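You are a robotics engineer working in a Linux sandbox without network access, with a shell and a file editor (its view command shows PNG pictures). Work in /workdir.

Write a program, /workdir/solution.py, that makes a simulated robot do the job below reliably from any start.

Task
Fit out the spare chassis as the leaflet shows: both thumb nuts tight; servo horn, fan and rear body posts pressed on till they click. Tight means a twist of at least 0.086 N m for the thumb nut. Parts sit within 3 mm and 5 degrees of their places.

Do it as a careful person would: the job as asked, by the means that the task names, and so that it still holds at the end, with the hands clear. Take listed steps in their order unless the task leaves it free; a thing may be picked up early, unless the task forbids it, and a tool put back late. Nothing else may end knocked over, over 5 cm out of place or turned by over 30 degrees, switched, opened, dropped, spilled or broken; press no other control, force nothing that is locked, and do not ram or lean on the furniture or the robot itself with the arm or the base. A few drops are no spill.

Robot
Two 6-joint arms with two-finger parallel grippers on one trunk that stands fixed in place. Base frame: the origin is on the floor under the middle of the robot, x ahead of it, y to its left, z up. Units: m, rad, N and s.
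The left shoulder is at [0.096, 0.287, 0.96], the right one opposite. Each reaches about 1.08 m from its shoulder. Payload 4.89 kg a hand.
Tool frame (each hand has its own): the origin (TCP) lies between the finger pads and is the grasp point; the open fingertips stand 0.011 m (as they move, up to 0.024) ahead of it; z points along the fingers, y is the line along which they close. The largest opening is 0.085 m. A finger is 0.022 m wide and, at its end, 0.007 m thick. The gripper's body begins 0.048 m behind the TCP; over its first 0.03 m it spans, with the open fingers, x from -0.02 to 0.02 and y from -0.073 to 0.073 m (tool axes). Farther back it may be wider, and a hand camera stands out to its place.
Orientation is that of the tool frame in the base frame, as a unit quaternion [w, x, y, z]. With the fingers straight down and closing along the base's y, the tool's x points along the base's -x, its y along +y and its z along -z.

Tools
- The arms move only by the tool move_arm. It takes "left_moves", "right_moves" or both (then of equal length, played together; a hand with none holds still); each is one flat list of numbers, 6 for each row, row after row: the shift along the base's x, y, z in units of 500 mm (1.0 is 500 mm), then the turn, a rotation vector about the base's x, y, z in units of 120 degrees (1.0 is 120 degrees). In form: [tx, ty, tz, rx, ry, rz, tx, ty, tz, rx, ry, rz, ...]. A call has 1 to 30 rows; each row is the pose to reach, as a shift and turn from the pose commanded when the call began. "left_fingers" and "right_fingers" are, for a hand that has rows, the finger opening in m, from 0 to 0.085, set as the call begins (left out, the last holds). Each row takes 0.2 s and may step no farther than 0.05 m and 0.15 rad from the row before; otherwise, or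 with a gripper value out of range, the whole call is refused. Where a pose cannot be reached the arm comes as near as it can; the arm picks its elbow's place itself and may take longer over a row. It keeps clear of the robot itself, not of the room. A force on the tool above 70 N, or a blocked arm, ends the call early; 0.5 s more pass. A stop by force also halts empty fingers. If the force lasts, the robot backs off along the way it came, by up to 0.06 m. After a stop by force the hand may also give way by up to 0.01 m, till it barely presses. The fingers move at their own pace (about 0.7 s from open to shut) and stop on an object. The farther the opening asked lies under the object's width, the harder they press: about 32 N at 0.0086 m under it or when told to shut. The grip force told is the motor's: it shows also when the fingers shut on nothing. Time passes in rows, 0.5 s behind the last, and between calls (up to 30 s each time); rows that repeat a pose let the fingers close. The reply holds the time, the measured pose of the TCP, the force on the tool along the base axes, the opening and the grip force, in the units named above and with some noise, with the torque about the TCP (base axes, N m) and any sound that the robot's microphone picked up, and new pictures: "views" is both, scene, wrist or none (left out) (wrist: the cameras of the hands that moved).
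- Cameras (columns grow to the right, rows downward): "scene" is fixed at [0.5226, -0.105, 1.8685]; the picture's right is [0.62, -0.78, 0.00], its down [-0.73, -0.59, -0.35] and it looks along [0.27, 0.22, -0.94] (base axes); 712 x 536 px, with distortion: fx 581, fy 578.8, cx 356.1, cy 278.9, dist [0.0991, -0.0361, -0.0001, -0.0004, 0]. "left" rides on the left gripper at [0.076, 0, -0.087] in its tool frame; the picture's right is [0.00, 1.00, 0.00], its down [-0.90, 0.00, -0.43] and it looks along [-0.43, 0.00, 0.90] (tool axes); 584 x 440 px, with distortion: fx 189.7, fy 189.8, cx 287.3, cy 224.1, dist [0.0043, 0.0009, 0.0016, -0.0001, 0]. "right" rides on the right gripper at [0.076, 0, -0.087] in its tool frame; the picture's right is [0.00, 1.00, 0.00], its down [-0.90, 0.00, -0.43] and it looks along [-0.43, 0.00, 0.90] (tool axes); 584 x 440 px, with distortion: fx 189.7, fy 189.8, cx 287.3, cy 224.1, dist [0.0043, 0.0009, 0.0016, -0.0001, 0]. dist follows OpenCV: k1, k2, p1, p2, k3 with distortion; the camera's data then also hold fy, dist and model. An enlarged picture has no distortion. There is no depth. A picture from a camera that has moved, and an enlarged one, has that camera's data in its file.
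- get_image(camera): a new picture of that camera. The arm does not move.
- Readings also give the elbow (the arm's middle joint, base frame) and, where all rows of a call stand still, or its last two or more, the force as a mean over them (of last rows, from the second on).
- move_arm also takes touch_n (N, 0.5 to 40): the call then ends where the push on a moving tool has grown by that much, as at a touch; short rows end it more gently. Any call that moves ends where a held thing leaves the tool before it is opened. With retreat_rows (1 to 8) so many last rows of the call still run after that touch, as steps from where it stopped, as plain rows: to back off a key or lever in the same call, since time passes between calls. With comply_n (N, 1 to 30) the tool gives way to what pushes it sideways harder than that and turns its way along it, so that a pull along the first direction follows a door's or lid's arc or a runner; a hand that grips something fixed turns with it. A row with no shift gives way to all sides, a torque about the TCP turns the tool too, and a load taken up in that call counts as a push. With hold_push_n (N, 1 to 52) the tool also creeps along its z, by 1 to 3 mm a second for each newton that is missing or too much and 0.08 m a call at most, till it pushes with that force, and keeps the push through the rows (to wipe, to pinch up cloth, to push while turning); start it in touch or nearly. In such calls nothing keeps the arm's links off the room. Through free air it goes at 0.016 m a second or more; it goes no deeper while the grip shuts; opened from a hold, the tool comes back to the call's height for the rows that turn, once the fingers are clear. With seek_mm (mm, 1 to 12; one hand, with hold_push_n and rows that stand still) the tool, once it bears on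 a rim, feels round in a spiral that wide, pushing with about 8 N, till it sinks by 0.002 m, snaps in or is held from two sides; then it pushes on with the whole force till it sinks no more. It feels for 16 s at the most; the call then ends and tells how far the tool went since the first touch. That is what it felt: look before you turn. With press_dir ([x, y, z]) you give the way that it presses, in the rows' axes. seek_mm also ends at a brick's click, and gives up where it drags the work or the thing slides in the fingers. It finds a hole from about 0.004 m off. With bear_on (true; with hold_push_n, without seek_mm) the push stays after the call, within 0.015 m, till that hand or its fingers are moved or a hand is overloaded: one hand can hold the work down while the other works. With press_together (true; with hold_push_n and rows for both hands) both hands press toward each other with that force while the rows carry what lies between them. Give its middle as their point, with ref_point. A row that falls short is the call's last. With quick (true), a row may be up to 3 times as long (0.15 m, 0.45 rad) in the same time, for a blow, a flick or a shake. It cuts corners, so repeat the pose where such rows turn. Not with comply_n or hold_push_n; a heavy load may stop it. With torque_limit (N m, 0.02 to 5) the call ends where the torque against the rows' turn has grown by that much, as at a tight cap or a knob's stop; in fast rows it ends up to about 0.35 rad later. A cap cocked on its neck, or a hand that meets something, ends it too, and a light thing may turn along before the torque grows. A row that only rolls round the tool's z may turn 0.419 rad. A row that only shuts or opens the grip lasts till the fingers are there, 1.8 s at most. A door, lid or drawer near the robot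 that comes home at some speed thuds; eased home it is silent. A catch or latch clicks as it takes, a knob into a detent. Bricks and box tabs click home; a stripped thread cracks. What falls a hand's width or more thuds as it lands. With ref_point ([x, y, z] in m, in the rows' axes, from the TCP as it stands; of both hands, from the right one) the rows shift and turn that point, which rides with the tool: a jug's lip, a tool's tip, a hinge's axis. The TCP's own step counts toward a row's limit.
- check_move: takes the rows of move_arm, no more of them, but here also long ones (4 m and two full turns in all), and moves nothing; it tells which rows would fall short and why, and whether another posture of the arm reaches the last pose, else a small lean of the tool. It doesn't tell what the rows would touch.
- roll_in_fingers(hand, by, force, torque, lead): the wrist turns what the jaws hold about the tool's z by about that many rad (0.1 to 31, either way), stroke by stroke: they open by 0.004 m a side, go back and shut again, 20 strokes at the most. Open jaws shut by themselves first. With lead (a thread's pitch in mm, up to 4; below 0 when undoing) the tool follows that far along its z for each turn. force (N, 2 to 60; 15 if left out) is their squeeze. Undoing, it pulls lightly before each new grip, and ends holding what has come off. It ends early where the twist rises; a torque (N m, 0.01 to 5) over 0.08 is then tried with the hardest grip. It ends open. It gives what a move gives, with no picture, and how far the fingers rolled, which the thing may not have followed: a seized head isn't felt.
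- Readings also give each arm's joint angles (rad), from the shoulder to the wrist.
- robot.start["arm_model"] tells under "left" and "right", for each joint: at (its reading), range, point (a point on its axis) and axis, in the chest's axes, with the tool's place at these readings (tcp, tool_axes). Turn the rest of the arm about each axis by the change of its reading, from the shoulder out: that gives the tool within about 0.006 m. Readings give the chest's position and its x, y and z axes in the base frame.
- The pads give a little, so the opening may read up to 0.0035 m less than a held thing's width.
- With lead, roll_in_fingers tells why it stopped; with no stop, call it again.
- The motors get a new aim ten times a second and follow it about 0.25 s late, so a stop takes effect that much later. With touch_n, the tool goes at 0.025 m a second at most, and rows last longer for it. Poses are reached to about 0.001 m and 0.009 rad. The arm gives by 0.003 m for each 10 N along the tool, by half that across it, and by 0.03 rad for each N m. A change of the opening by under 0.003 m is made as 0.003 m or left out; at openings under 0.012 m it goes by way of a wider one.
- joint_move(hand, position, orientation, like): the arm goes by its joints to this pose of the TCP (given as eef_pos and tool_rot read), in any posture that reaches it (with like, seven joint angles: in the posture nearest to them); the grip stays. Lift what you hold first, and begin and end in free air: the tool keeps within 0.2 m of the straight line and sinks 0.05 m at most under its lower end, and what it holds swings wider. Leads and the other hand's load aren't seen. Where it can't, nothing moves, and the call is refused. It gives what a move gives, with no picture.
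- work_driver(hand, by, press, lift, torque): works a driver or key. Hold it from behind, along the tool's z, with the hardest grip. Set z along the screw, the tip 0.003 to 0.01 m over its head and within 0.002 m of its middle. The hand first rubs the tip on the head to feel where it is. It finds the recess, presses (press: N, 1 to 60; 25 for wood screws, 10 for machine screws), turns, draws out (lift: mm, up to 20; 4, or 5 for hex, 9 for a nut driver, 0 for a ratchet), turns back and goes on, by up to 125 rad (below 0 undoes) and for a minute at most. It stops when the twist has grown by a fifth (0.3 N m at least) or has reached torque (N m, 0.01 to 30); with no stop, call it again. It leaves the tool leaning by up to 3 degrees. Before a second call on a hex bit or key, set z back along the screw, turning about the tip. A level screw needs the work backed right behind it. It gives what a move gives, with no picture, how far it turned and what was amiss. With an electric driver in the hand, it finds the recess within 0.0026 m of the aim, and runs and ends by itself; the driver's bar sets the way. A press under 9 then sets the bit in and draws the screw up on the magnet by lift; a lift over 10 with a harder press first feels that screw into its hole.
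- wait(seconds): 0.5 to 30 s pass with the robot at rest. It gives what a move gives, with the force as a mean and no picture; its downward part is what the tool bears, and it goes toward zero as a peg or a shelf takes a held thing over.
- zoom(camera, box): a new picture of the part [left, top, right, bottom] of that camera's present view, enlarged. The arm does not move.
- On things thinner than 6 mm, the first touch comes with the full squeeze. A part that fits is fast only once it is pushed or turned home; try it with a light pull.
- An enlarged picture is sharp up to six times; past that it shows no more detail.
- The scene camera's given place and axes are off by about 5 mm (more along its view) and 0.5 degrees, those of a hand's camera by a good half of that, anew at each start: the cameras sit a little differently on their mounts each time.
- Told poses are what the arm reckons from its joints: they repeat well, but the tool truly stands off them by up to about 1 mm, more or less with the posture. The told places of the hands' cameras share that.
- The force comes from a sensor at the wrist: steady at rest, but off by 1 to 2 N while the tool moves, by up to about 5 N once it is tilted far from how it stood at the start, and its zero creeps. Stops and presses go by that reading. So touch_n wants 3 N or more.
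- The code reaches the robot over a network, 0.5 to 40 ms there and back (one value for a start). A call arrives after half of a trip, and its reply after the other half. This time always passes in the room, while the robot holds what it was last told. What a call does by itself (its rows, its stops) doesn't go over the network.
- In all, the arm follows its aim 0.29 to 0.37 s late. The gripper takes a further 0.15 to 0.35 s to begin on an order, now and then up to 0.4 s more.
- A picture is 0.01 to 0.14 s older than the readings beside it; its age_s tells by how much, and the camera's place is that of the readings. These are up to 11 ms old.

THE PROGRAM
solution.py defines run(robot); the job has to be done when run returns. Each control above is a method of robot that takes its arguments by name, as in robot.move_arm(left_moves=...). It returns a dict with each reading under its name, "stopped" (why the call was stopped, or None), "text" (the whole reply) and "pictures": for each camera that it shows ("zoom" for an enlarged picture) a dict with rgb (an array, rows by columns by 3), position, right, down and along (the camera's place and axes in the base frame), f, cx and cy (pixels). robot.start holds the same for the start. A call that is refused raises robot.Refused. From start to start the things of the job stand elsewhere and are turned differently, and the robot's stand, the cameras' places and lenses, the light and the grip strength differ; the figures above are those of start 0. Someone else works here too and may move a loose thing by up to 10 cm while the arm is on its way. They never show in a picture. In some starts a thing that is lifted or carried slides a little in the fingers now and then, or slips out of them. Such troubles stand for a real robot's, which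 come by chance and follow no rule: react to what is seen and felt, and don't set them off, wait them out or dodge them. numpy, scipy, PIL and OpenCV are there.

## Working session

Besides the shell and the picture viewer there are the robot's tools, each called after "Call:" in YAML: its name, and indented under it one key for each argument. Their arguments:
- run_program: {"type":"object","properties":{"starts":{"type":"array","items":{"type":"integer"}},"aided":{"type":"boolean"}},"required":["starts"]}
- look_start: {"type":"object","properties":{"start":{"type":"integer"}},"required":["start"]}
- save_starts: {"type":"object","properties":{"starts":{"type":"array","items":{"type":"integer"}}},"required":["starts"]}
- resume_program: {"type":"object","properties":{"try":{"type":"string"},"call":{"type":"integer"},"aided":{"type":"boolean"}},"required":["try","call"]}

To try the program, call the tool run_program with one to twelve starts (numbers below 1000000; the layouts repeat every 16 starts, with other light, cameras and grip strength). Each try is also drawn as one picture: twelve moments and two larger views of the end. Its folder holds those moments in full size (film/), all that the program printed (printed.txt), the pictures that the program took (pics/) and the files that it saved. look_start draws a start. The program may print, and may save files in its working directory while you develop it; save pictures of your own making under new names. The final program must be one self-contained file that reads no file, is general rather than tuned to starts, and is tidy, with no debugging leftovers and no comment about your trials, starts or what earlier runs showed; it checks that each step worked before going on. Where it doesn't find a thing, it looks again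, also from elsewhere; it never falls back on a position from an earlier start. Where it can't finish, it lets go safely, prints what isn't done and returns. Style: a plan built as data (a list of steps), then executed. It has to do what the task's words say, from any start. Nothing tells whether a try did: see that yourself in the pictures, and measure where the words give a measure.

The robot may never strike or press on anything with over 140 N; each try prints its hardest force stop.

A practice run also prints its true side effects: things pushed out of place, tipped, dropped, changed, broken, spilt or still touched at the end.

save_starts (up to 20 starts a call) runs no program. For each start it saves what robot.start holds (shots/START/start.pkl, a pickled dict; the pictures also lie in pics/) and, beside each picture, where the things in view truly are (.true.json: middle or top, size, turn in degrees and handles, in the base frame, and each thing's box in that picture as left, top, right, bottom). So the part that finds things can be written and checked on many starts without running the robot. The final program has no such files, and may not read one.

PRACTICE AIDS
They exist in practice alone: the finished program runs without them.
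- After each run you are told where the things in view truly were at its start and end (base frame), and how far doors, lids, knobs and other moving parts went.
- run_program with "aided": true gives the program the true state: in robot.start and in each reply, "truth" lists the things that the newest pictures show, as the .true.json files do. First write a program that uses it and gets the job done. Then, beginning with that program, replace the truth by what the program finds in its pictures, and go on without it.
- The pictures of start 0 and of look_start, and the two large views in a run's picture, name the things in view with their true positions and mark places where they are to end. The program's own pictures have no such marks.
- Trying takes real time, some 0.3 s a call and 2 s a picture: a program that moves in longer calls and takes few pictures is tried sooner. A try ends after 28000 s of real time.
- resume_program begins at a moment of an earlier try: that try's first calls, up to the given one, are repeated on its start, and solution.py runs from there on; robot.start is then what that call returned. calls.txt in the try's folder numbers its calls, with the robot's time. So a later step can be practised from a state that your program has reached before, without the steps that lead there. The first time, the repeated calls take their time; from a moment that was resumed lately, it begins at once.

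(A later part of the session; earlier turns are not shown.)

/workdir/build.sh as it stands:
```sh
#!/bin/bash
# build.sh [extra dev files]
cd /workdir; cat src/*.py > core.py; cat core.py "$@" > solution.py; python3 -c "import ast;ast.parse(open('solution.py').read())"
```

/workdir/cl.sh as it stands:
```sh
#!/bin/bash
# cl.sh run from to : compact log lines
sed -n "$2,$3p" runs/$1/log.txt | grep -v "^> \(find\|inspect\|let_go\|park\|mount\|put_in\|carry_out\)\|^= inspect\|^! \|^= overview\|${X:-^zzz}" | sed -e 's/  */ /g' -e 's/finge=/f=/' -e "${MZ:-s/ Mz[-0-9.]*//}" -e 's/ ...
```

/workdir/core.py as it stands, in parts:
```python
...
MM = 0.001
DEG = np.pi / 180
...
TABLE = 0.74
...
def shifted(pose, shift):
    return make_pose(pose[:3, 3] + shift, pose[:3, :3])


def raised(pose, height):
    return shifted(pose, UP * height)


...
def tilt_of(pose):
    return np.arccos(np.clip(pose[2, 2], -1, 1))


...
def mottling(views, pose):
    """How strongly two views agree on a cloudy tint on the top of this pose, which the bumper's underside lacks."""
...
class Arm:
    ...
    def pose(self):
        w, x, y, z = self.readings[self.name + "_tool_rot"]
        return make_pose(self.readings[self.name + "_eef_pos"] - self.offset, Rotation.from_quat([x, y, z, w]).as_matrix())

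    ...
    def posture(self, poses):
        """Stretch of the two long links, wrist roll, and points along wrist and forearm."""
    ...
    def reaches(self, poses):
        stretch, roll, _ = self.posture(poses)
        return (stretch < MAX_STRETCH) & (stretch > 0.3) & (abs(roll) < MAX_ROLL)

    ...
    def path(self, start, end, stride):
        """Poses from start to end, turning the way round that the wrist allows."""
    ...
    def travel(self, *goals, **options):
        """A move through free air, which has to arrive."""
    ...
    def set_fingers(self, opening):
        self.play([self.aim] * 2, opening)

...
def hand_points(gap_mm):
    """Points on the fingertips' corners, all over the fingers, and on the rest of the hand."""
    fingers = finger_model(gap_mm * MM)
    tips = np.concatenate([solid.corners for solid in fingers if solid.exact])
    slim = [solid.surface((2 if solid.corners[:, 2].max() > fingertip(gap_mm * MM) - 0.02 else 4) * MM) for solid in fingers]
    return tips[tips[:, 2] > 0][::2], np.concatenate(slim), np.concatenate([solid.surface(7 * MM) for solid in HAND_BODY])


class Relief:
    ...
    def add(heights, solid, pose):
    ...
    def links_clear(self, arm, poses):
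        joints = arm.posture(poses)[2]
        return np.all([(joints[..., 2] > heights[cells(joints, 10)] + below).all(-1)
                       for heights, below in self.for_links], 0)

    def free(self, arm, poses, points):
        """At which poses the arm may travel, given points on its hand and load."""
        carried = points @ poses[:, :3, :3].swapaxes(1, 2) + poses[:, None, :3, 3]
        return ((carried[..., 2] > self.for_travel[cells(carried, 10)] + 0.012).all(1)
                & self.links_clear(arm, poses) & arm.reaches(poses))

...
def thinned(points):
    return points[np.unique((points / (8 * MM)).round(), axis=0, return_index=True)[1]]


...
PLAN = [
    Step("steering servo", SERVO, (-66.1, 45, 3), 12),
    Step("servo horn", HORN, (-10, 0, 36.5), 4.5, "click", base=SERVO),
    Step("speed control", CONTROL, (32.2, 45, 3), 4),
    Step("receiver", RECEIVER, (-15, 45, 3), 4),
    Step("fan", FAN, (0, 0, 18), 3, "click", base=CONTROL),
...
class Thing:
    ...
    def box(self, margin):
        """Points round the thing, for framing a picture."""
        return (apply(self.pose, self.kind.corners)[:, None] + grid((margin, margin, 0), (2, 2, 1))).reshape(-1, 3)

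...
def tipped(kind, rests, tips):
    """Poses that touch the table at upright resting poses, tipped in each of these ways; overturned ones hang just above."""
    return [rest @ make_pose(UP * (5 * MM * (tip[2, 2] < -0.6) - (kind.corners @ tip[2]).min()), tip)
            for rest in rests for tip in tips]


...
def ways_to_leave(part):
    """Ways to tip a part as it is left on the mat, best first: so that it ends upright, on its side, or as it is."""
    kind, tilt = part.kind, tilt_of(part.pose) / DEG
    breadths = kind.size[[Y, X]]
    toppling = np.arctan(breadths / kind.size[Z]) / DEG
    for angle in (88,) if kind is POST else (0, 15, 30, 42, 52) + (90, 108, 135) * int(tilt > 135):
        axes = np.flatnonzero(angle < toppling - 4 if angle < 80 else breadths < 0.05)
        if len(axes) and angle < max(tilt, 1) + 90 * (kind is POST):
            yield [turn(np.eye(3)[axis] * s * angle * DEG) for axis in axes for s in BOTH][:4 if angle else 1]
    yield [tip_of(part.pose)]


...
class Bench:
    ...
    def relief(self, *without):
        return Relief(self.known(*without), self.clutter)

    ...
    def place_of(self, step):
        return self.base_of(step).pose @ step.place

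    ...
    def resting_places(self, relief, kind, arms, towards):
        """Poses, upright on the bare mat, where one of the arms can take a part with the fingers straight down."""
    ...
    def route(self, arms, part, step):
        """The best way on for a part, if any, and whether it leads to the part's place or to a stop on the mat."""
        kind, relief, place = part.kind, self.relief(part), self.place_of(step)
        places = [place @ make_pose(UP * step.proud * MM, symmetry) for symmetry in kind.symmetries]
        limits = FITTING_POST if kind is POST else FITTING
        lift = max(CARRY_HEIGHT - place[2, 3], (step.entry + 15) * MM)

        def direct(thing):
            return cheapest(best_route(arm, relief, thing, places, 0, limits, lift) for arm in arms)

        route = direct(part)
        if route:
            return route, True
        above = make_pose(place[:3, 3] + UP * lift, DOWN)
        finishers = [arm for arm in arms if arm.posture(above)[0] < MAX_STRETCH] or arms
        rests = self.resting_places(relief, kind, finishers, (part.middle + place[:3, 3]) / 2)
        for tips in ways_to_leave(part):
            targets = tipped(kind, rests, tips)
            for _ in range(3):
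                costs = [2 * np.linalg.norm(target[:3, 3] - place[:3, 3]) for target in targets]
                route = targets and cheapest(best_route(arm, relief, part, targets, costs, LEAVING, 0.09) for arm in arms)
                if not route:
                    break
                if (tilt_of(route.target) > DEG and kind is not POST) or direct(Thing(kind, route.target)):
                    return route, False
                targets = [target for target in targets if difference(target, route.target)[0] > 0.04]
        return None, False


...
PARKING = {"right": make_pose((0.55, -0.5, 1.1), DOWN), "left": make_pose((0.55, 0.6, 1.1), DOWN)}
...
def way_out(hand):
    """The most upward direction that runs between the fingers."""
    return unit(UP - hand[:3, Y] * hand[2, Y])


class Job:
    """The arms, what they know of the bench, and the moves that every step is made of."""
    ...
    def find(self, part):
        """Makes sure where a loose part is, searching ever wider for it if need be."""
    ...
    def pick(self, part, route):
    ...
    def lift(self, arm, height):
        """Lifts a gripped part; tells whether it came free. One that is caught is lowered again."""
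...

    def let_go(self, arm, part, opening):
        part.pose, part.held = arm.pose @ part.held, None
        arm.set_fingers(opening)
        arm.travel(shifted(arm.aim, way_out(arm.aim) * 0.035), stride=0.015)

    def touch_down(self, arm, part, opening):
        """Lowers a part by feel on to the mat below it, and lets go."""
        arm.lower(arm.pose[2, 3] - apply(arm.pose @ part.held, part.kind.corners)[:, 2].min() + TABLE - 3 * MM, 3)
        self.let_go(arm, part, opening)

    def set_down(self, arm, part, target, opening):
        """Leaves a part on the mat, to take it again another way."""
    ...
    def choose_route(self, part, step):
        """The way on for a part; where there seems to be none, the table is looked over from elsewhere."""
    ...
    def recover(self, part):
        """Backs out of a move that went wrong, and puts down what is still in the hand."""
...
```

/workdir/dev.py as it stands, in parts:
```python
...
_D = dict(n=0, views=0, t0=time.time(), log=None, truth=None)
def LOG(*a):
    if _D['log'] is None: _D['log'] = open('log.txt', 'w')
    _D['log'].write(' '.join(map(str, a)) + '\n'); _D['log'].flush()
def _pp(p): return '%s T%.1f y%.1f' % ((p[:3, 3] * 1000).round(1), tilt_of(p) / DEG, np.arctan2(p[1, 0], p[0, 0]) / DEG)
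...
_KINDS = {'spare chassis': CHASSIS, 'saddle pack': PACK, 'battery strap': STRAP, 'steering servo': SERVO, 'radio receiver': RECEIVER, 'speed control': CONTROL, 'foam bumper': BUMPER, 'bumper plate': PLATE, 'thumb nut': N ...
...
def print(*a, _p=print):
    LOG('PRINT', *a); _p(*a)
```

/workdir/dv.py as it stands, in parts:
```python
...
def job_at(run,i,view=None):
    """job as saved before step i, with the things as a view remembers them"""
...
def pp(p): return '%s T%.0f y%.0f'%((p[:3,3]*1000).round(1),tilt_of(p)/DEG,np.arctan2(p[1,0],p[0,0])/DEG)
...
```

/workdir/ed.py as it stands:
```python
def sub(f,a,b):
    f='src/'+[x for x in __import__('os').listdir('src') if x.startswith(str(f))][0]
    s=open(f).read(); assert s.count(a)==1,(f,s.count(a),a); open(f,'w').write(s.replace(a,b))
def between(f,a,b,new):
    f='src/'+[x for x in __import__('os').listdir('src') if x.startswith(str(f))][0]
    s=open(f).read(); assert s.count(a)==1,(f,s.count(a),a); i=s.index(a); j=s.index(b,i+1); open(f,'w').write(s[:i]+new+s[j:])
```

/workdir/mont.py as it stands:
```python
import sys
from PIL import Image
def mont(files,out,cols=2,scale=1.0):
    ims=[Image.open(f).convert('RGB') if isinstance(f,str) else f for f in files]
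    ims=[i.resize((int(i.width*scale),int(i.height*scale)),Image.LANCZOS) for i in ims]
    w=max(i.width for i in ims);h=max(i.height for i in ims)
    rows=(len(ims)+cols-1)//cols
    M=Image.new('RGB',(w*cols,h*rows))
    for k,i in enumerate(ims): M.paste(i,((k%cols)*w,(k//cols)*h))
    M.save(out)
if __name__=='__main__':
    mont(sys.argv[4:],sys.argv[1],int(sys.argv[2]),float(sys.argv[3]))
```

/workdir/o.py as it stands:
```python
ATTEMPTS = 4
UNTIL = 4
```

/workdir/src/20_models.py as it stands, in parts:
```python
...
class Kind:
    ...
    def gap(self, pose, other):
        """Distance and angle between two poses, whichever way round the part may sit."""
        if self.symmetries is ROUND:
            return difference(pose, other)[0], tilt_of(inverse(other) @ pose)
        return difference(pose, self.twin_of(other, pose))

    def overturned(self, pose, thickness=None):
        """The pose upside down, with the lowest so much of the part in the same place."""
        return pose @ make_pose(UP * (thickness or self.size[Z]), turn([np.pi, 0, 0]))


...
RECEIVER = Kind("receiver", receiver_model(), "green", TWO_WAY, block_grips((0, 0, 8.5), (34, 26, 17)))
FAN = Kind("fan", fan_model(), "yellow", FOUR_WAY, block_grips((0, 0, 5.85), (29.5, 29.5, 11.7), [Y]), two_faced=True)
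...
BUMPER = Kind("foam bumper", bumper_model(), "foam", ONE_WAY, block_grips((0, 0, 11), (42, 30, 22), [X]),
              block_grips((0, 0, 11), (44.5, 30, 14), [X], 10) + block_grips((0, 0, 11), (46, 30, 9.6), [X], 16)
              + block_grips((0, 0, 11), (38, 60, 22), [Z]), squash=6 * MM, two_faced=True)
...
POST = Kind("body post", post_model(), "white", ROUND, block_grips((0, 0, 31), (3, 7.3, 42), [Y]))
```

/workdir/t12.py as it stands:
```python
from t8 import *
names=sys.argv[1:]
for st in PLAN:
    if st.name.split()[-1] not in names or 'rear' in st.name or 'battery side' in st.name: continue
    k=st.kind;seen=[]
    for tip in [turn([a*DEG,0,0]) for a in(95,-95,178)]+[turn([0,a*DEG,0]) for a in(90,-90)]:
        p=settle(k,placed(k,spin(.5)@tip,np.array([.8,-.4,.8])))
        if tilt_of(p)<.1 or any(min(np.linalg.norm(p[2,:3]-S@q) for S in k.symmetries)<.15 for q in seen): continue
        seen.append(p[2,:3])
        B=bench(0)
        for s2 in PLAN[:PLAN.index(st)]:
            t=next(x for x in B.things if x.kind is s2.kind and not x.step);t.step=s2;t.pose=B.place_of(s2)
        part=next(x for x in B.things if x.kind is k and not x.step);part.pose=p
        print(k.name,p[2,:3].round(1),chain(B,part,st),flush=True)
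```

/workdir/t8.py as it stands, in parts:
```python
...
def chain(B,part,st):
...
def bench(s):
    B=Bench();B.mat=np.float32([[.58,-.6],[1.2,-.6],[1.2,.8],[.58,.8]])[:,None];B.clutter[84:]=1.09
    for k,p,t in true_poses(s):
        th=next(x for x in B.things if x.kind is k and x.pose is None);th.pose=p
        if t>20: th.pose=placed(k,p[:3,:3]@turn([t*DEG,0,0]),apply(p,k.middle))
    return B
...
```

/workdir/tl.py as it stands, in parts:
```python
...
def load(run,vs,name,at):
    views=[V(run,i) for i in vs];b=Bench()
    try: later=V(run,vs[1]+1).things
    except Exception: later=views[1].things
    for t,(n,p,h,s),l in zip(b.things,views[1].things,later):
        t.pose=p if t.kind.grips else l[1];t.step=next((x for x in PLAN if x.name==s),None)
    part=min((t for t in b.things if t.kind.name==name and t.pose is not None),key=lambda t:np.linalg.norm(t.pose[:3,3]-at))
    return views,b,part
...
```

```bash
cd /workdir && export OMP_NUM_THREADS=1 && cat > e1.py <<'E'
from ed import *
sub('60','(90, 108, 135) * int(tilt > 135)','(90, 108, 60, 135) * int(tilt > 135)')
between('70','''    def let_go(self''','''    def touch_down(''','''    def let_go(self, arm, part, opening):
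        """Opens the fingers and withdraws; from a long part that leans on it, the hand draws back along its axis."""
        part.pose, part.held = arm.pose @ part.held, None
        arm.set_fingers(opening)
        if part.box(0)[:, 2].max() > TABLE + 0.12 and tilt_of(part.pose) > 45 * DEG:
            arm.travel(shifted(arm.aim, arm.aim[:3, Z] * -0.08), stride=5 * MM)
        arm.travel(shifted(arm.aim, way_out(arm.aim) * 0.035), stride=0.015)

''')
E
python e1.py; ./build.sh dev.py o.py; python t12.py bumper strap plate; cat > t26.py <<'E'
from t8 import *
st=PLAN[10];rng=np.random.default_rng(int(sys.argv[1]))
for s in rng.integers(0,16,6):
    B=bench(s)
    for s2 in PLAN[:10]:
        t=next(x for x in B.things if x.kind is s2.kind and not x.step);t.step=s2;t.pose=B.place_of(s2)
    part=next(x for x in B.things if x.kind is BUMPER);a=part.pose[:3,3].copy();rel=B.relief(part)
    R=[p for p in B.resting_places(rel,BUMPER,A,(a+B.place_of(st)[:3,3])/2)];p=R[rng.integers(len(R))]
    part.pose=BUMPER.overturned(p);print(s,pp(part.pose),chain(B,part,st),flush=True)
E
(timeout 400 python t26.py 1 > a.txt & timeout 400 python t26.py 2 > b.txt; wait); cat a.txt b.txt
```

```text
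battery strap [ 0.   0.9 -0.3] r18/38(5.2)T52>0 l0/0(0.7)[22s]
battery strap [ 0.  0. -1.] r60/60(10.3)T60>0 l0/0(0.8)
foam bumper [ 1. -0.  0.] r1/38(3.8)T52>0 l0/0(2.9)[22s]
foam bumper [ 0.  0. -1.] r60/60(3.5)T60>0 l0/0(2.9)
foam bumper [-1.  0.  0.] r0/38(3.8)T52>0 l0/0(2.9)
bumper plate [-0.   0.9 -0.5] r59/8(5.6)T52>0 l0/0(0.8)[16s]
bumper plate [-0.  0. -1.] r38/52(5.9)T90>119 l44/33(8.0)T42>0 l0/0(1.0)[10s]
7 [ 660. -170.  762.] T180 y-75 l60/60(2.9)T60>0 l0/0(2.9)[25s]
8 [660. 550. 762.] T180 y-30 l60/60(2.6)T60>0 l0/0(2.9)
12 [ 800. -310.  762.] T180 y75 r0/45(1.8)T135>180 l60/60(2.7)T60>0 l0/0(3.2)[11s]
15 [740. 510. 762.] T180 y105 l0/45(1.8)T135>180 l0/45(1.8)T135>180 l0/45(1.8)T135>180 l0/45(1.8)T135>180 l0/45(1.8)T135>180 l0/45(1.8)T135>180 [26s]
0 [ 740. -250.  762.] T180 y-60 r60/60(4.5)T60>0 l0/0(3.0)
2 [660. 430. 762.] T180 y150 l60/60(2.6)T60>0 l0/0(2.4)
13 [ 900. -250.  762.] T180 y150 r60/60(3.2)T60>0 l0/0(3.0)[21s]
4 [840. 490. 762.] T180 y30 l60/60(2.8)T60>0 l0/0(2.9)
1 [900. 390. 762.] T180 y120 l0/45(1.8)T135>180 r60/60(2.7)T60>0 l0/0(2.9)[12s]
4 [700. 450. 762.] T180 y-150 l60/60(2.7)T60>0 l0/0(2.9)
6 [880. 170. 762.] T180 y-75 l0/45(1.7)T135>180 l60/60(2.6)T60>0 l0/0(2.9)[10s]
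13 [920. 350. 762.] T180 y-105 l0/45(1.7)T135>180 l60/60(2.6)T60>0 l0/0(2.9)
```

```bash
cd /workdir && export OMP_NUM_THREADS=1 && cat > e1.py <<'E'
from ed import *
sub('60','''    for angle in (88,) if kind is POST else (0, 15, 30, 42, 52) + (90, 108, 60, 135) * int(tilt > 135):''',
'''    turning_over = (60,) if kind is BUMPER else (90, 108, 135)
    for angle in (88,) if kind is POST else (0, 15, 30, 42, 52) + turning_over * int(tilt > 135):''')
sub('60','''            targets = tipped(kind, rests, tips)
            for _''','''            targets = [target for target in tipped(kind, rests, tips)
                       if np.greater(kind.gap(target, part.pose), (0.1, 30 * DEG)).any()]
            for _''')
E
python e1.py
cat > flip.py <<'E'

FLIPS = [BUMPER, FAN, RECEIVER]
_rfu = right_face_up
_INV = set()
def right_face_up(kind, views, pose, expected):
    if kind is BUMPER and abs(pose[2, 2]) > .85: LOG('  mottling %.1f' % (1000 * mottling(views, max(pose, kind.overturned(pose), key=lambda t: t[2, 2]))))
    p = _rfu(kind, views, pose, expected)
    if kind in _INV and (kind is RECEIVER or abs(pose[2, 2]) > .85): p = kind.overturned(p)
    T = [round(t['tilt']) for t in _D['job'].readings.get('truth') or [] if _KINDS.get(t['name']) is kind]
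    LOG('  face', kind.name, _pp(p), 'true tilt', T)
    return p
_co = Job.carry_out
def _co2(self, step):
    if step.kind in FLIPS:
        part = next(t for t in self.bench.things if t.kind is step.kind)
        if step.kind is not FAN: _INV.add(step.kind)
        part.pose = step.kind.overturned(part.pose)
        for _ in range(8):
            try:
                self.find(part)
                if tilt_of(part.pose) < .3: break
                route, final = self.choose_route(part, step)
                self.pick(part, route); self.lift(route.arm, 0.015); self.set_down(route.arm, part, route.target, route.release)
            except Trouble as t:
                print('flipping', t); self.recover(part)
        _INV.clear(); LOG('FLIPPED', step.name)
    _co(self, step)
Job.carry_out = _co2
E
printf 'ATTEMPTS = 5\nUNTIL = 11\nSKIP = (0, 1, 5, 6, 7, 8, 9)\n' > o.py; ./build.sh dev.py o.py flip.py
```

```text
(no output)
```

Call:
run_program:
  starts: [0,1,2,4]
  aided: true

```text
start 0: the program ran to its end; ended at 1309 s after 781 calls; force stops 0; side effects: none; picture: runs/036_start0/film.png
truly, at the start (base frame, m): spare chassis middle [0.712, 0.206, 0.776], turned -76.0 degrees; saddle pack middle [0.904, -0.254, 0.751], turned 92.0 degrees; saddle pack middle [0.834, -0.181, 0.751], turned 89.0 degrees; battery strap middle [0.767, -0.035, 0.762], turned -1.0 degrees; steering servo middle [0.819, 0.563, 0.76], turned -142.0 degrees; radio receiver middle [0.899, 0.199, 0.748], turned -107.0 degrees; speed control middle [0.984, 0.419, 0.75], turned 82.0 degrees; foam bumper middle [1.033, 0.528, 0.751], turned -138.0 degrees; bumper plate middle [0.711, 0.556, 0.746], turned -98.0 degrees; thumb nut middle [0.754, -0.07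, 0.76], turned -90.0 degrees; body post middle [0.842, -0.07, 0.779], turned -90.0 degrees; thumb nut middle [0.798, -0.07, 0.76], turned -90.0 degrees; body post middle [0.886, -0.07, 0.779], turned -90.0 degrees; servo horn middle [0.745, 0.46, 0.761], turned -90.0 degrees; cooling fan middle [0.896, -0.137, 0.746], turned 62.0 degrees
truly, at the end (base frame, m): spare chassis middle [0.712, 0.205, 0.776], turned -76.0 degrees; saddle pack middle [0.904, -0.254, 0.751], turned 92.0 degrees; saddle pack middle [0.834, -0.181, 0.751], turned 89.0 degrees; battery strap middle [0.767, -0.035, 0.762], turned -1.0 degrees; steering servo middle [0.819, 0.563, 0.76], turned -142.0 degrees; radio receiver middle [0.756, 0.215, 0.751], turned 104.0 degrees; speed control middle [0.768, 0.169, 0.753], turned -76.0 degrees; foam bumper middle [0.672, 0.363, 0.754], turned -76.0 degrees; bumper plate middle [0.711, 0.556, 0.746], turned -98.0 degrees; thumb nut middle [0.754, -0.07, 0.76], turned -90.0 degrees; body post middle [0.842, -0.07, 0.779], turned -90.0 degrees; thumb nut middle [0.798, -0.07, 0.76], turned -90.0 degrees; body post middle [0.886, -0.07, 0.779], turned -90.0 degrees; servo horn middle [0.745, 0.46, 0.761], turned -90.0 degrees; cooling fan middle [0.768, 0.169, 0.767], turned 104.0 degrees
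At the fan: the fan does not click.
At the foam bumper: the foam bumper could not be brought upright.
**servo -271,145,-3 y-66 T0; **horn -179,57,-26 y-14 T0; **pack 424,71,-4 y-15 T0; **pack 352,71,-4 y-15 T0; **strap 230,42,-10 y75 T0; **nut 342,21,-14 y-0 T0; **nut 180,21,-14 y-0 T0; **plate -183,84,-25 y68 T0; **post 124,33,-27 y0 T0; **post 124,87,-27 y0 T0
failed [] real 1829 cpu 308 robot 1309 calls 780

start 1: the program ran to its end; ended at 925 s after 548 calls; force stops 0; side effects: none; picture: runs/036_start1/film.png
truly, at the start (base frame, m): spare chassis middle [0.736, 0.267, 0.776], turned 104.0 degrees; saddle pack middle [0.949, 0.092, 0.751], turned 32.0 degrees; saddle pack middle [0.797, -0.157, 0.751], turned -15.0 degrees; battery strap middle [0.662, -0.054, 0.749], turned 44.0 degrees; steering servo middle [0.676, 0.579, 0.76], turned -140.0 degrees; radio receiver middle [0.958, 0.484, 0.748], turned -137.0 degrees; speed control middle [0.914, 0.327, 0.75], turned 127.0 degrees; foam bumper middle [0.856, 0.633, 0.751], turned -79.0 degrees; bumper plate middle [0.971, 0.541, 0.746], turned -172.0 degrees; thumb nut middle [0.756, -0.001, 0.751], turned -88.0 degrees; body post middle [0.842, -0.02, 0.779], turned -90.0 degrees; thumb nut middle [0.806, -0.001, 0.751], turned -72.0 degrees; body post middle [0.886, -0.02, 0.779], turned -90.0 degrees; servo horn middle [0.745, 0.51, 0.761], turned -90.0 degrees; cooling fan middle [0.969, 0.219, 0.746], turned -171.0 degrees
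truly, at the end (base frame, m): spare chassis middle [0.736, 0.267, 0.776], turned 104.0 degrees; saddle pack middle [0.949, 0.092, 0.751], turned 32.0 degrees; saddle pack middle [0.797, -0.157, 0.751], turned -15.0 degrees; battery strap middle [0.662, -0.054, 0.749], turned 44.0 degrees; steering servo middle [0.676, 0.579, 0.76], turned -140.0 degrees; radio receiver middle [0.692, 0.257, 0.751], turned -77.0 degrees; speed control middle [0.682, 0.304, 0.753], turned 103.0 degrees; foam bumper middle [0.775, 0.109, 0.754], turned 104.0 degrees; bumper plate middle [0.971, 0.541, 0.746], turned -172.0 degrees; thumb nut middle [0.756, -0.001, 0.751], turned -88.0 degrees; body post middle [0.842, -0.02, 0.779], turned -90.0 degrees; thumb nut middle [0.806, -0.001, 0.751], turned -72.0 degrees; body post middle [0.886, -0.02, 0.779], turned -90.0 degrees; servo horn middle [0.745, 0.51, 0.761], turned -90.0 degrees; cooling fan middle [0.682, 0.304, 0.767], turned 103.0 degrees
At the fan: the fan does not click.
flipping the fingers met something on the way to the foam bumper
flipping the fingers met something on the way to the foam bumper
flipping the fingers met something on the way to the foam bumper
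flipping the fingers met something on the way to the foam bumper
flipping the fingers met something on the way to the foam bumper
**servo 367,-62,-3 y116 T0; **horn 294,-104,-26 y166 T0; **pack -201,-118,-4 y-72 T0; **pack -274,-118,-4 y-72 T0; **strap -310,196,-23 y-60 T3; **nut -212,43,-23 y0 T0; **nut -362,92,-23 y-0 T0; **plate 367,-294,-25 y-6 T0; **post -478,-60,-27 y0 T0; **post -478,-6,-27 y0 T0
failed [] real 1167 cpu 205 robot 925 calls 547

start 2: the program ran to its end; ended at 1014 s after 578 calls; force stops 0; side effects: none; picture: runs/036_start2/film.png
truly, at the start (base frame, m): spare chassis middle [0.705, 0.163, 0.776], turned 90.0 degrees; saddle pack middle [0.766, -0.258, 0.751], turned 101.0 degrees; saddle pack middle [0.876, 0.071, 0.751], turned -90.0 degrees; battery strap middle [0.82, -0.081, 0.762], turned 0.0 degrees; steering servo middle [0.65, 0.502, 0.76], turned -133.0 degrees; radio receiver middle [0.948, -0.014, 0.748], turned 29.0 degrees; speed control middle [0.971, -0.081, 0.75], turned -8.0 degrees; foam bumper middle [0.86, 0.564, 0.751], turned -37.0 degrees; bumper plate middle [0.921, 0.347, 0.746], turned -66.0 degrees; thumb nut middle [0.767, -0.129, 0.751], turned -89.0 degrees; body post middle [0.842, -0.12, 0.779], turned -90.0 degrees; thumb nut middle [0.798, -0.12, 0.76], turned -90.0 degrees; body post middle [0.886, -0.12, 0.779], turned -90.0 degrees; servo horn middle [0.745, 0.41, 0.761], turned -90.0 degrees; cooling fan middle [0.974, -0.265, 0.746], turned -174.0 degrees
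truly, at the end (base frame, m): spare chassis middle [0.705, 0.163, 0.776], turned 90.0 degrees; saddle pack middle [0.766, -0.258, 0.751], turned 101.0 degrees; saddle pack middle [0.876, 0.071, 0.751], turned -90.0 degrees; battery strap middle [0.82, -0.081, 0.762], turned 0.0 degrees; steering servo middle [0.65, 0.502, 0.76], turned -133.0 degrees; radio receiver middle [0.66, 0.165, 0.751], turned 91.0 degrees; speed control middle [0.66, 0.212, 0.753], turned 90.0 degrees; foam bumper middle [0.705, 0.0, 0.754], turned 91.0 degrees; bumper plate middle [0.921, 0.347, 0.746], turned -66.0 degrees; thumb nut middle [0.767, -0.129, 0.751], turned -89.0 degrees; body post middle [0.842, -0.12, 0.779], turned -90.0 degrees; thumb nut middle [0.798, -0.12, 0.76], turned -90.0 degrees; body post middle [0.886, -0.12, 0.779], turned -90.0 degrees; servo horn middle [0.745, 0.41, 0.761], turned -90.0 degrees; cooling fan middle [0.66, 0.212, 0.767], turned -180.0 degrees
At the speed control: the fingers did not close on the speed control.
At the fan: the fan does not click.
**servo 389,10,-3 y137 T0; **horn 307,-76,-26 y-180 T0; **pack -72,-125,-4 y0 T0; **pack -144,-125,-4 y0 T0; **strap -260,-69,-10 y-90 T0; **nut -218,-47,-14 y-0 T0; **nut -380,-47,-14 y-0 T0; **plate 342,-216,-25 y-66 T0; **post -457,-164,-27 y0 T0; **post -457,-110,-27 y0 T0
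failed [] real 1335 cpu 264 robot 1014 calls 577

start 4: the program ran to its end; ended at 777 s after 453 calls; force stops 0; side effects: none; picture: runs/036_start4/film.png
truly, at the start (base frame, m): spare chassis middle [0.748, 0.054, 0.776], turned -96.0 degrees; saddle pack middle [0.627, -0.276, 0.751], turned -91.0 degrees; saddle pack middle [0.892, -0.293, 0.751], turned -136.0 degrees; battery strap middle [0.773, -0.361, 0.746], turned 87.0 degrees; steering servo middle [0.667, 0.344, 0.76], turned -14.0 degrees; radio receiver middle [0.946, 0.221, 0.748], turned 91.0 degrees; speed control middle [0.979, 0.344, 0.75], turned -45.0 degrees; foam bumper middle [0.941, 0.464, 0.751], turned -165.0 degrees; bumper plate middle [0.801, 0.357, 0.75], turned 82.0 degrees; thumb nut middle [0.765, -0.205, 0.751], turned -101.0 degrees; body post middle [0.842, -0.22, 0.779], turned -90.0 degrees; thumb nut middle [0.811, -0.206, 0.751], turned -98.0 degrees; body post middle [0.886, -0.22, 0.779], turned -90.0 degrees; servo horn middle [0.745, 0.31, 0.761], turned -90.0 degrees; cooling fan middle [0.967, 0.093, 0.746], turned -3.0 degrees
truly, at the end (base frame, m): spare chassis middle [0.748, 0.054, 0.776], turned -96.0 degrees; saddle pack middle [0.627, -0.276, 0.751], turned -91.0 degrees; saddle pack middle [0.892, -0.293, 0.751], turned -136.0 degrees; battery strap middle [0.773, -0.361, 0.746], turned 87.0 degrees; steering servo middle [0.667, 0.344, 0.76], turned -14.0 degrees; radio receiver middle [0.793, 0.048, 0.751], turned -96.0 degrees; speed control middle [0.788, 0.001, 0.753], turned -96.0 degrees; foam bumper middle [0.629, 0.393, 0.761], turned -150.0 degrees; bumper plate middle [0.801, 0.357, 0.75], turned 82.0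 degrees; thumb nut middle [0.765, -0.205, 0.751], turned -101.0 degrees; body post middle [0.842, -0.22, 0.779], turned -90.0 degrees; thumb nut middle [0.811, -0.206, 0.751], turned -98.0 degrees; body post middle [0.886, -0.22, 0.779], turned -90.0 degrees; servo horn middle [0.745, 0.31, 0.761], turned -90.0 degrees; cooling fan middle [0.788, 0.001, 0.767], turned -6.0 degrees
flipping the left arm did not arrive (stopped in row 9 (left hand): the held thing left the tool; the commanded pose is now the measured one)
At the fan: the fan does not click.
flipping the left arm has no free way
flipping the left arm has no free way
flipping the left arm has no free way
flipping the left arm has no free way
flipping the left arm has no free way
flipping the left arm has no free way
flipping the left arm has no free way
At the foam bumper: the left arm has no free way.
At the foam bumper: the left arm has no free way.
At the foam bumper: the left arm has no free way.
At the foam bumper: the left arm has no free way.
At the foam bumper: the left arm has no free way.
Clearing the hands: the left arm has no free way.
Clearing the hands: the left arm has no free way.
Clearing the hands: the left arm has no free way.
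Clearing the hands: the left arm has no free way.
Clearing the hands: the left arm has no free way.
Clearing the hands: the left arm has no free way.
**servo -230,-156,-3 y82 T0; **horn -194,-66,-26 y6 T0; **pack 361,-39,-4 y5 T0; **pack 289,-39,-4 y5 T0; **strap 394,115,-26 y3 T0; **nut 321,90,-23 y0 T0; **nut 159,90,-23 y0 T0; **bumper -162,-154,7 y-54 T90; **plate -149,21,-21 y88 T6; **post 88,95,-27 y0 T0; **post 88,149,-27 y0 T0
failed ['foam bumper'] real 996 cpu 177 robot 773 calls 452
```

```bash
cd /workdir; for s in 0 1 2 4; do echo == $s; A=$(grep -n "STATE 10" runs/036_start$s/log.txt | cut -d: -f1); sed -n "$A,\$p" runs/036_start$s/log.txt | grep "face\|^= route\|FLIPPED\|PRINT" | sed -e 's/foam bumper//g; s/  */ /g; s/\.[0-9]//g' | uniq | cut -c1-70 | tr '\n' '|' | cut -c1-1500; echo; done
```

```text
== 0
 face [1033 527 762. ] T180 y-137 true tilt [0]|= route -> left c3 lean 60/60 w42/54/50 False [17s]| face [855 394 764] T92 y86 true tilt [92]|= route -> left c3 lean 13/40 w22/34/26 False [4s]| face [877 380 762] T180 y-75 true tilt [0]|= route -> left c0 lean 0/0 w42/54/50 False | face [859 310 762] T180 y-115 true tilt [0]|= route -> left c0 lean 0/0 w42/54/50 False [2s]| face [859 309 762] T180 y-71 true tilt [0]|= route -> left c0 lean 0/0 w42/54/50 False [2s]| face [860. 330 762] T180 y-133 true tilt [0]|= route -> left c3 lean 60/60 w42/54/50 False | face [827. 370. 761] T90 y170 true tilt [90]|= route -> left c3 lean 1/38 w22/34/26 False [4s]| face [876 382. 740] T0 y104 true tilt [180]|FLIPPED | face [876 382 762] T180 y104 true tilt [180]|= route -> left c0 lean 0/0 w42/54/50 False [2s]| face [860 329 761] T178 y38 true tilt [180]|= route -> left c3 lean 60/60 w42/54/50 False | face [838 379 761] T90 y-70 true tilt [90]|= route -> left c3 lean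 1/38 w22/34/26 False [4s]| face [850 359 762. ] T180 y134 true tilt [180]|= route -> left c0 lean 0/0 w42/54/50 False [3s]| face [860. 329 762] T180 y63 true tilt [180]|= route -> left c5 lean 60/60 w42/54/50 False | face [828 371 760] T89 y-65 true tilt [90]|= route -> left c3 lean 1/38 w22/34/26 False [5s]|PRINT At the : the could not be brought upright.| face [850 320 740] T0 y-134 true tilt [0]|= route -> left c2 lean 0/0 w42/54/46 True |PRINT **servo -271,145,-3 y-66 T0; **horn -179,57,-26 y-14 T0; **pack |PRINT failed []

== 1
 face [855 633 762] T180 y-78 true tilt [0]|= route -> left c0 lean 0/0 w42/54/50 False [17s]| face [920 290 762] T180 y-88 true tilt [0]|= route -> left c0 lean 0/0 w42/54/50 False [2s]| face [900 229 762] T180 y-121 true tilt [0]|= route -> left c0 lean 0/0 w42/54/50 False | face [899 235 770] T161 y-54 true tilt [18]|= route -> left c8 lean 54/59 w46/58/54 False |PRINT flipping the fingers met something on the way to the | face [899 235 770] T161 y-54 true tilt [18]|= route -> left c7 lean 54/59 w46/58/54 False |PRINT flipping the fingers met something on the way to the | face [899 235 771. ] T161 y-54 true tilt [18]|= route -> left c6 lean 53/59 w46/58/54 False |PRINT flipping the fingers met something on the way to the | face [899 235 771. ] T161 y-54 true tilt [18]|= route -> left c6 lean 55/60 w42/54/50 False |PRINT flipping the fingers met something on the way to the | face [899 235 771. ] T161 y-54 true tilt [18]|= route -> left c6 lean 53/59 w46/58/54 False |PRINT flipping the fingers met something on the way to the |FLIPPED | face [901 228 749] T18 y-54 true tilt [18]|= route -> left c3 lean 19/0 w42/54/46 True [2s]|PRINT **servo 367,-62,-3 y116 T0; **horn 294,-104,-26 y166 T0; **pack |PRINT failed [] real 1167 cpu 205 robot 925 calls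 547|

== 2
 face [860 564 762] T180 y-37 true tilt [0]|= route -> left c0 lean 0/0 w42/54/50 False [18s]| face [ 658 -129 762] T177 y-122 true tilt [0]|= route -> right c2 lean 60/60 w42/54/50 False | face [ 630 -109. 761] T89 y160 true tilt [90]|= route -> left c3 lean 1/38 w22/34/26 False [6s]| face [ 648 -135 740] T0 y-150 true tilt [180]|FLIPPED | face [ 647 -135 762] T180 y-150 true tilt [180]|= route -> right c2 lean 60/60 w42/54/50 False [2s]| face [ 627 -108 761. ] T89 y-73 true tilt [90]|= route -> left c3 lean 1/38 w22/34/26 False [8s]| face [ 647 -135 740] T0 y-150 true tilt [0]|= route -> right c3 lean 0/0 w42/54/46 True [6s]|PRINT **servo 389,10,-3 y137 T0; **horn 307,-76,-26 y-180 T0; **pack -|PRINT failed [] real 1335 cpu 264 robot 1014 calls 577|

== 4
 face [941 463 762] T180 y-164 true tilt [0]|= route -> left c2 lean 60/60 w42/54/50 False [15s]|PRINT flipping the left arm has no free way|FLIPPED |PRINT At the : the left arm has no free way.|PRINT Clearing the hands: the left arm has no free way.|PRINT **servo -230,-156,-3 y82 T0; **horn -194,-66,-26 y6 T0; **pack 3|PRINT failed [''] real 996 cpu 177 robot 773 calls 452|
```

```bash
cd /workdir && A=$(grep -n "STATE 10" runs/036_start4/log.txt | cut -d: -f1); ./cl.sh 036_start4 $A $((A+42)); A=$(grep -n "T161" runs/036_start1/log.txt | head -1 | cut -d: -f1); ./cl.sh 036_start1 $((A-16)) $((A+12))
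```

```text
STATE 10 call 419
 #420 701s m16 -> [ 550.4 -499.4 1100.5] F[0.3 0.7 0.5] w38.1 g0 
 #421 705s m12 f=0.085 -> [882. 448.3 849.9] L12 F[0. 0.5 0.4] w85.1 g0 
 view 98 zoom 3.0
 #424 708s m3 f=0.085 -> [969.2 471. 849.4] L12 F[-0.1 -0.3 -0.4] w85.1 g0 
 view 99 zoom 2.2
 ~narrow stand 0.00 d[0. 0. 0.] r[0. 0. 0.] -> [800.4 310.7 740.1] T0.0 y-0.0
= locate bumper [941.5 461. 762. ] T180.0 y-165.5 True -> 1.05 [941.4 463.7 740.1] T0.0 y-164.6 
 mottling 8.7
 face bumper [941.4 463.7 762.1] T180.0 y-164.6 true tilt [0]
> choose_route bumper bumper
= route bumper bumper -> left c2.8 lean 60/60 w42/54/50 False [15s]
= choose_route bumper bumper -> left c2.8 lean 60/60 w42/54/50 False [15s]
> pick bumper left c2.8 lean 60/60 w42/54/50
 #427 729s m19 f=0.054 -> [939.3 471.1 815.7] L60 F[ 0.7 -2.7 -3.2] w54.3 g0 
 view 100 zoom 1.9
 fit pick bumper 0.70 d[-0.07 0.76 -0.02] r[ 0. 0.06 -0.05] -> [941.3 464.5 762.1] T179.9 y-164.6
 #430 731s m1 -> [939.4 471.9 800.4] L60 F[ 1.2 -2.9 -2.4] w54.3 g0 
 #431 733s m8 touch=4 -> [939.3 471.8 764.6] L60 F[ 0.8 -2.5 -2.6] w54.3 g0 
 #432 735s m2 f=0.044 -> [939.3 471.8 764.5] L60 F[ 0.6 -2.6 -2.8] w44.5 g0 
 #433 736s m2 f=0.036 -> [939.2 472. 764.9] L60 F[ 0.5 -2.2 -3.1] w37.5 g2 
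 view 101 zoom 1.7
> lift left 0.015
 #437 741s m4 -> [939.3 471.7 780.1] L60 F[ 1.1 -2.6 -3. ] w37.5 g3 
= lift left 0.015 -> True 
> set_down left bumper [680. 410. 803.7] T60.0 y90.0 0.05
 #438 747s m23 -> [673.8 409.9 838.8] L60 F[0.3 0. 3.8] w37.5 g2 
 view 102 zoom 1.7
 held bumper 0.59/0.66 d[-0.06 -0.22 0. ] r[ 0.08 -0.09 -0.06]
 #441 749s m1 -> [673.9 409.6 831.3] L60 F[0.3 0.3 3.3] w37.5 g2 
 #442 752s m9 touch=3 -> [673.7 410.3 809.1] L60 F[0.1 0.1 3.5] w37.5 g2 TOUCH 
 #443 753s m2 f=0.05 -> [673.6 410.3 809.2] L60 F[-0.1 -0.1 3.4] w50.4 g0 
 #444 757s m17 -> [604.6 409.9 849. ] L60 F[ 0.7 -0.1 3. ] w50.4 g0 
 #445 758s m3 -> [604.6 409.7 884.4] L60 F[0.1 0.1 2.9] w50.4 g0 
PRINT flipping the left arm has no free way
> recover bumper
 #446 736s m13 -> [900.1 230.3 800.3] F[-0.5 -0.1 -0.5] w37.2 g3 
 view 102 zoom 2.1
 held bumper 0.95/0.96 d[-0.06 0.04 0.03] r[ 0.02 -0.02 0.01]
 #449 738s m1 -> [899.9 230.1 791.4] F[-0.4 0.1 -0.2] w37.2 g3 
 #450 740s m10 touch=3 -> [900.4 229.8 776.4] F[-0.3 -0.1 -0.7] w37.2 g3 TOUCH 
 #451 742s m2 f=0.05 -> [900.3 229.8 776.7] F[-0.4 0.3 -0.5] w50.0 g0 
 #452 743s m3 -> [899.9 229.8 811.1] F[-0.4 0. -0.5] w50.0 g0 
 #453 747s m10 f=0.085 -> [880.1 266.4 862.8] F[-0.5 -0.4 -0.9] w85.2 g0 
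 view 103 zoom 3.1
 #456 750s m4 f=0.085 -> [930.7 192.7 863.3] F[-0.3 0.1 -0.1] w85.2 g0 
 view 104 zoom 2.4
 ~chassis 0.71 d[2.16 1.6 0.27] r[ 0.01 -0.01 -0.84] -> [734.5 284.2 740.2] T0.0 y102.7
= locate bumper [900.4 229.8 773.5] T179.9 y-55.6 True -> 1.06 [901.1 228.5 749.7] T18.5 y-54.1 [2s]
 mottling 8.7
 face bumper [899.4 235.3 770.6] T161.5 y-54.1 true tilt [18]
> choose_route bumper bumper
= route bumper bumper -> left c8.3 lean 54/59 w46/58/54 False 
= choose_route bumper bumper -> left c8.3 lean 54/59 w46/58/54 False 
> pick bumper left c8.3 lean 54/59 w46/58/54
 #459 762s m22 f=0.058 -> [897.3 232. 827.1] L54 F[ 1.1 -0.4 -0.1] w58.0 g0 
 view 105 zoom 1.9
 fit pick bumper 0.72 d[-0.94 -0.02 -0.08] r[0.11 0.07 0.05] -> [898.5 235.3 770.5] T161.7 y-54.0
 #462 764s m1 -> [896.9 231.7 811.4] L54 F[ 1. -0.5 0.7] w58.0 g0 
 #463 766s m7 touch=4 -> [897.2 230.6 783. ] L54 F[ 1.3 -0.7 -0.1] w58.0 g0 TOUCH 
PRINT flipping the fingers met something on the way to the bumper
```

View /workdir/runs/036_start4/film.png

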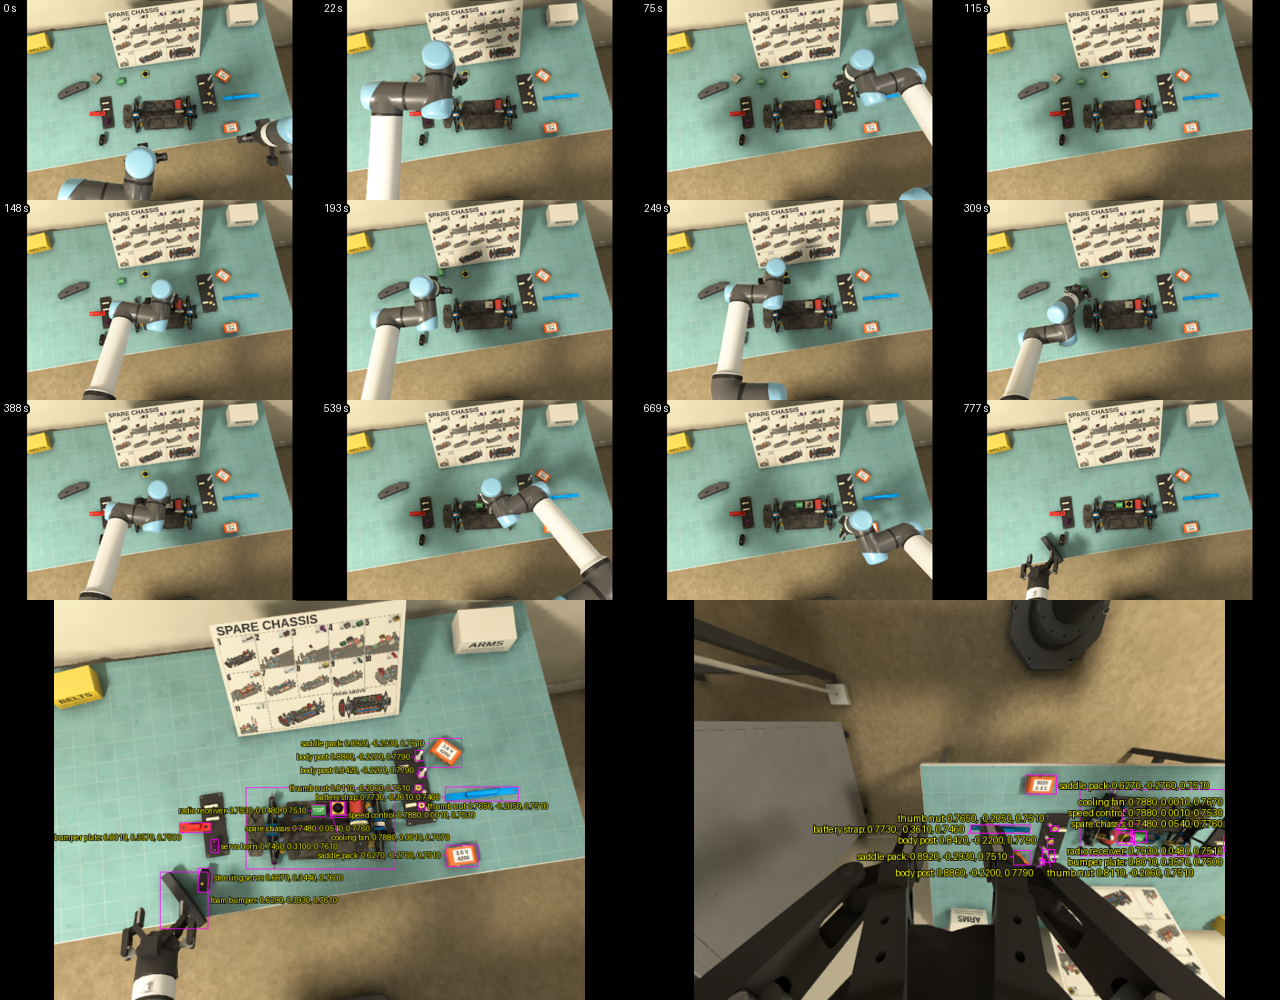

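```bash
cd /workdir && export OMP_NUM_THREADS=1 && cat > t27.py <<'E'
from dv import *
st=pickle.load(open('runs/036_start4/states/11.pkl','rb'))
job=job_at('036_start4',11);arm=job.arms['left'];rel=job.bench.relief()
print(pp(arm.aim),arm.posture(arm.aim)[:2],job.readings['left_joint angles'],job.readings['left_elbow'])
pts=thinned(np.concatenate(hand_points(50)[1:]))
col=np.array([raised(arm.aim,h) for h in np.arange(0,.2,.03)])
print(arm.reaches(col),arm.posture(col)[0],rel.links_clear(arm,col),rel.free(arm,col,pts))
P=np.array(arm.path(raised(arm.aim,.1),PARKING['left'],.03));print(arm.posture(P)[0],arm.posture(P)[1]/DEG)
E
python t27.py; grep -c "no free way" runs/0{28,29,32}_*/log.txt | grep -v ":0"
```

```text
[604.7 409.6 884.2] T120 y180 (np.float64(0.2580011916057689), np.float64(0.1969251625180783)) [-0.377, 0.599, 0.0, 2.505, 4.124, 1.255, -0.197] [0.2851, 0.5011, 1.3112]
[False False False False False False False] [0.258 0.255 0.256 0.26  0.267 0.277 0.291] [ True  True  True  True  True  True  True] [False False False False False False False]
[0.275 0.298 0.329 0.364 0.402 0.441 0.481 0.519 0.556] [15.272 19.256 22.985 26.287 29.074 31.322 33.044 34.271 35.038]
```

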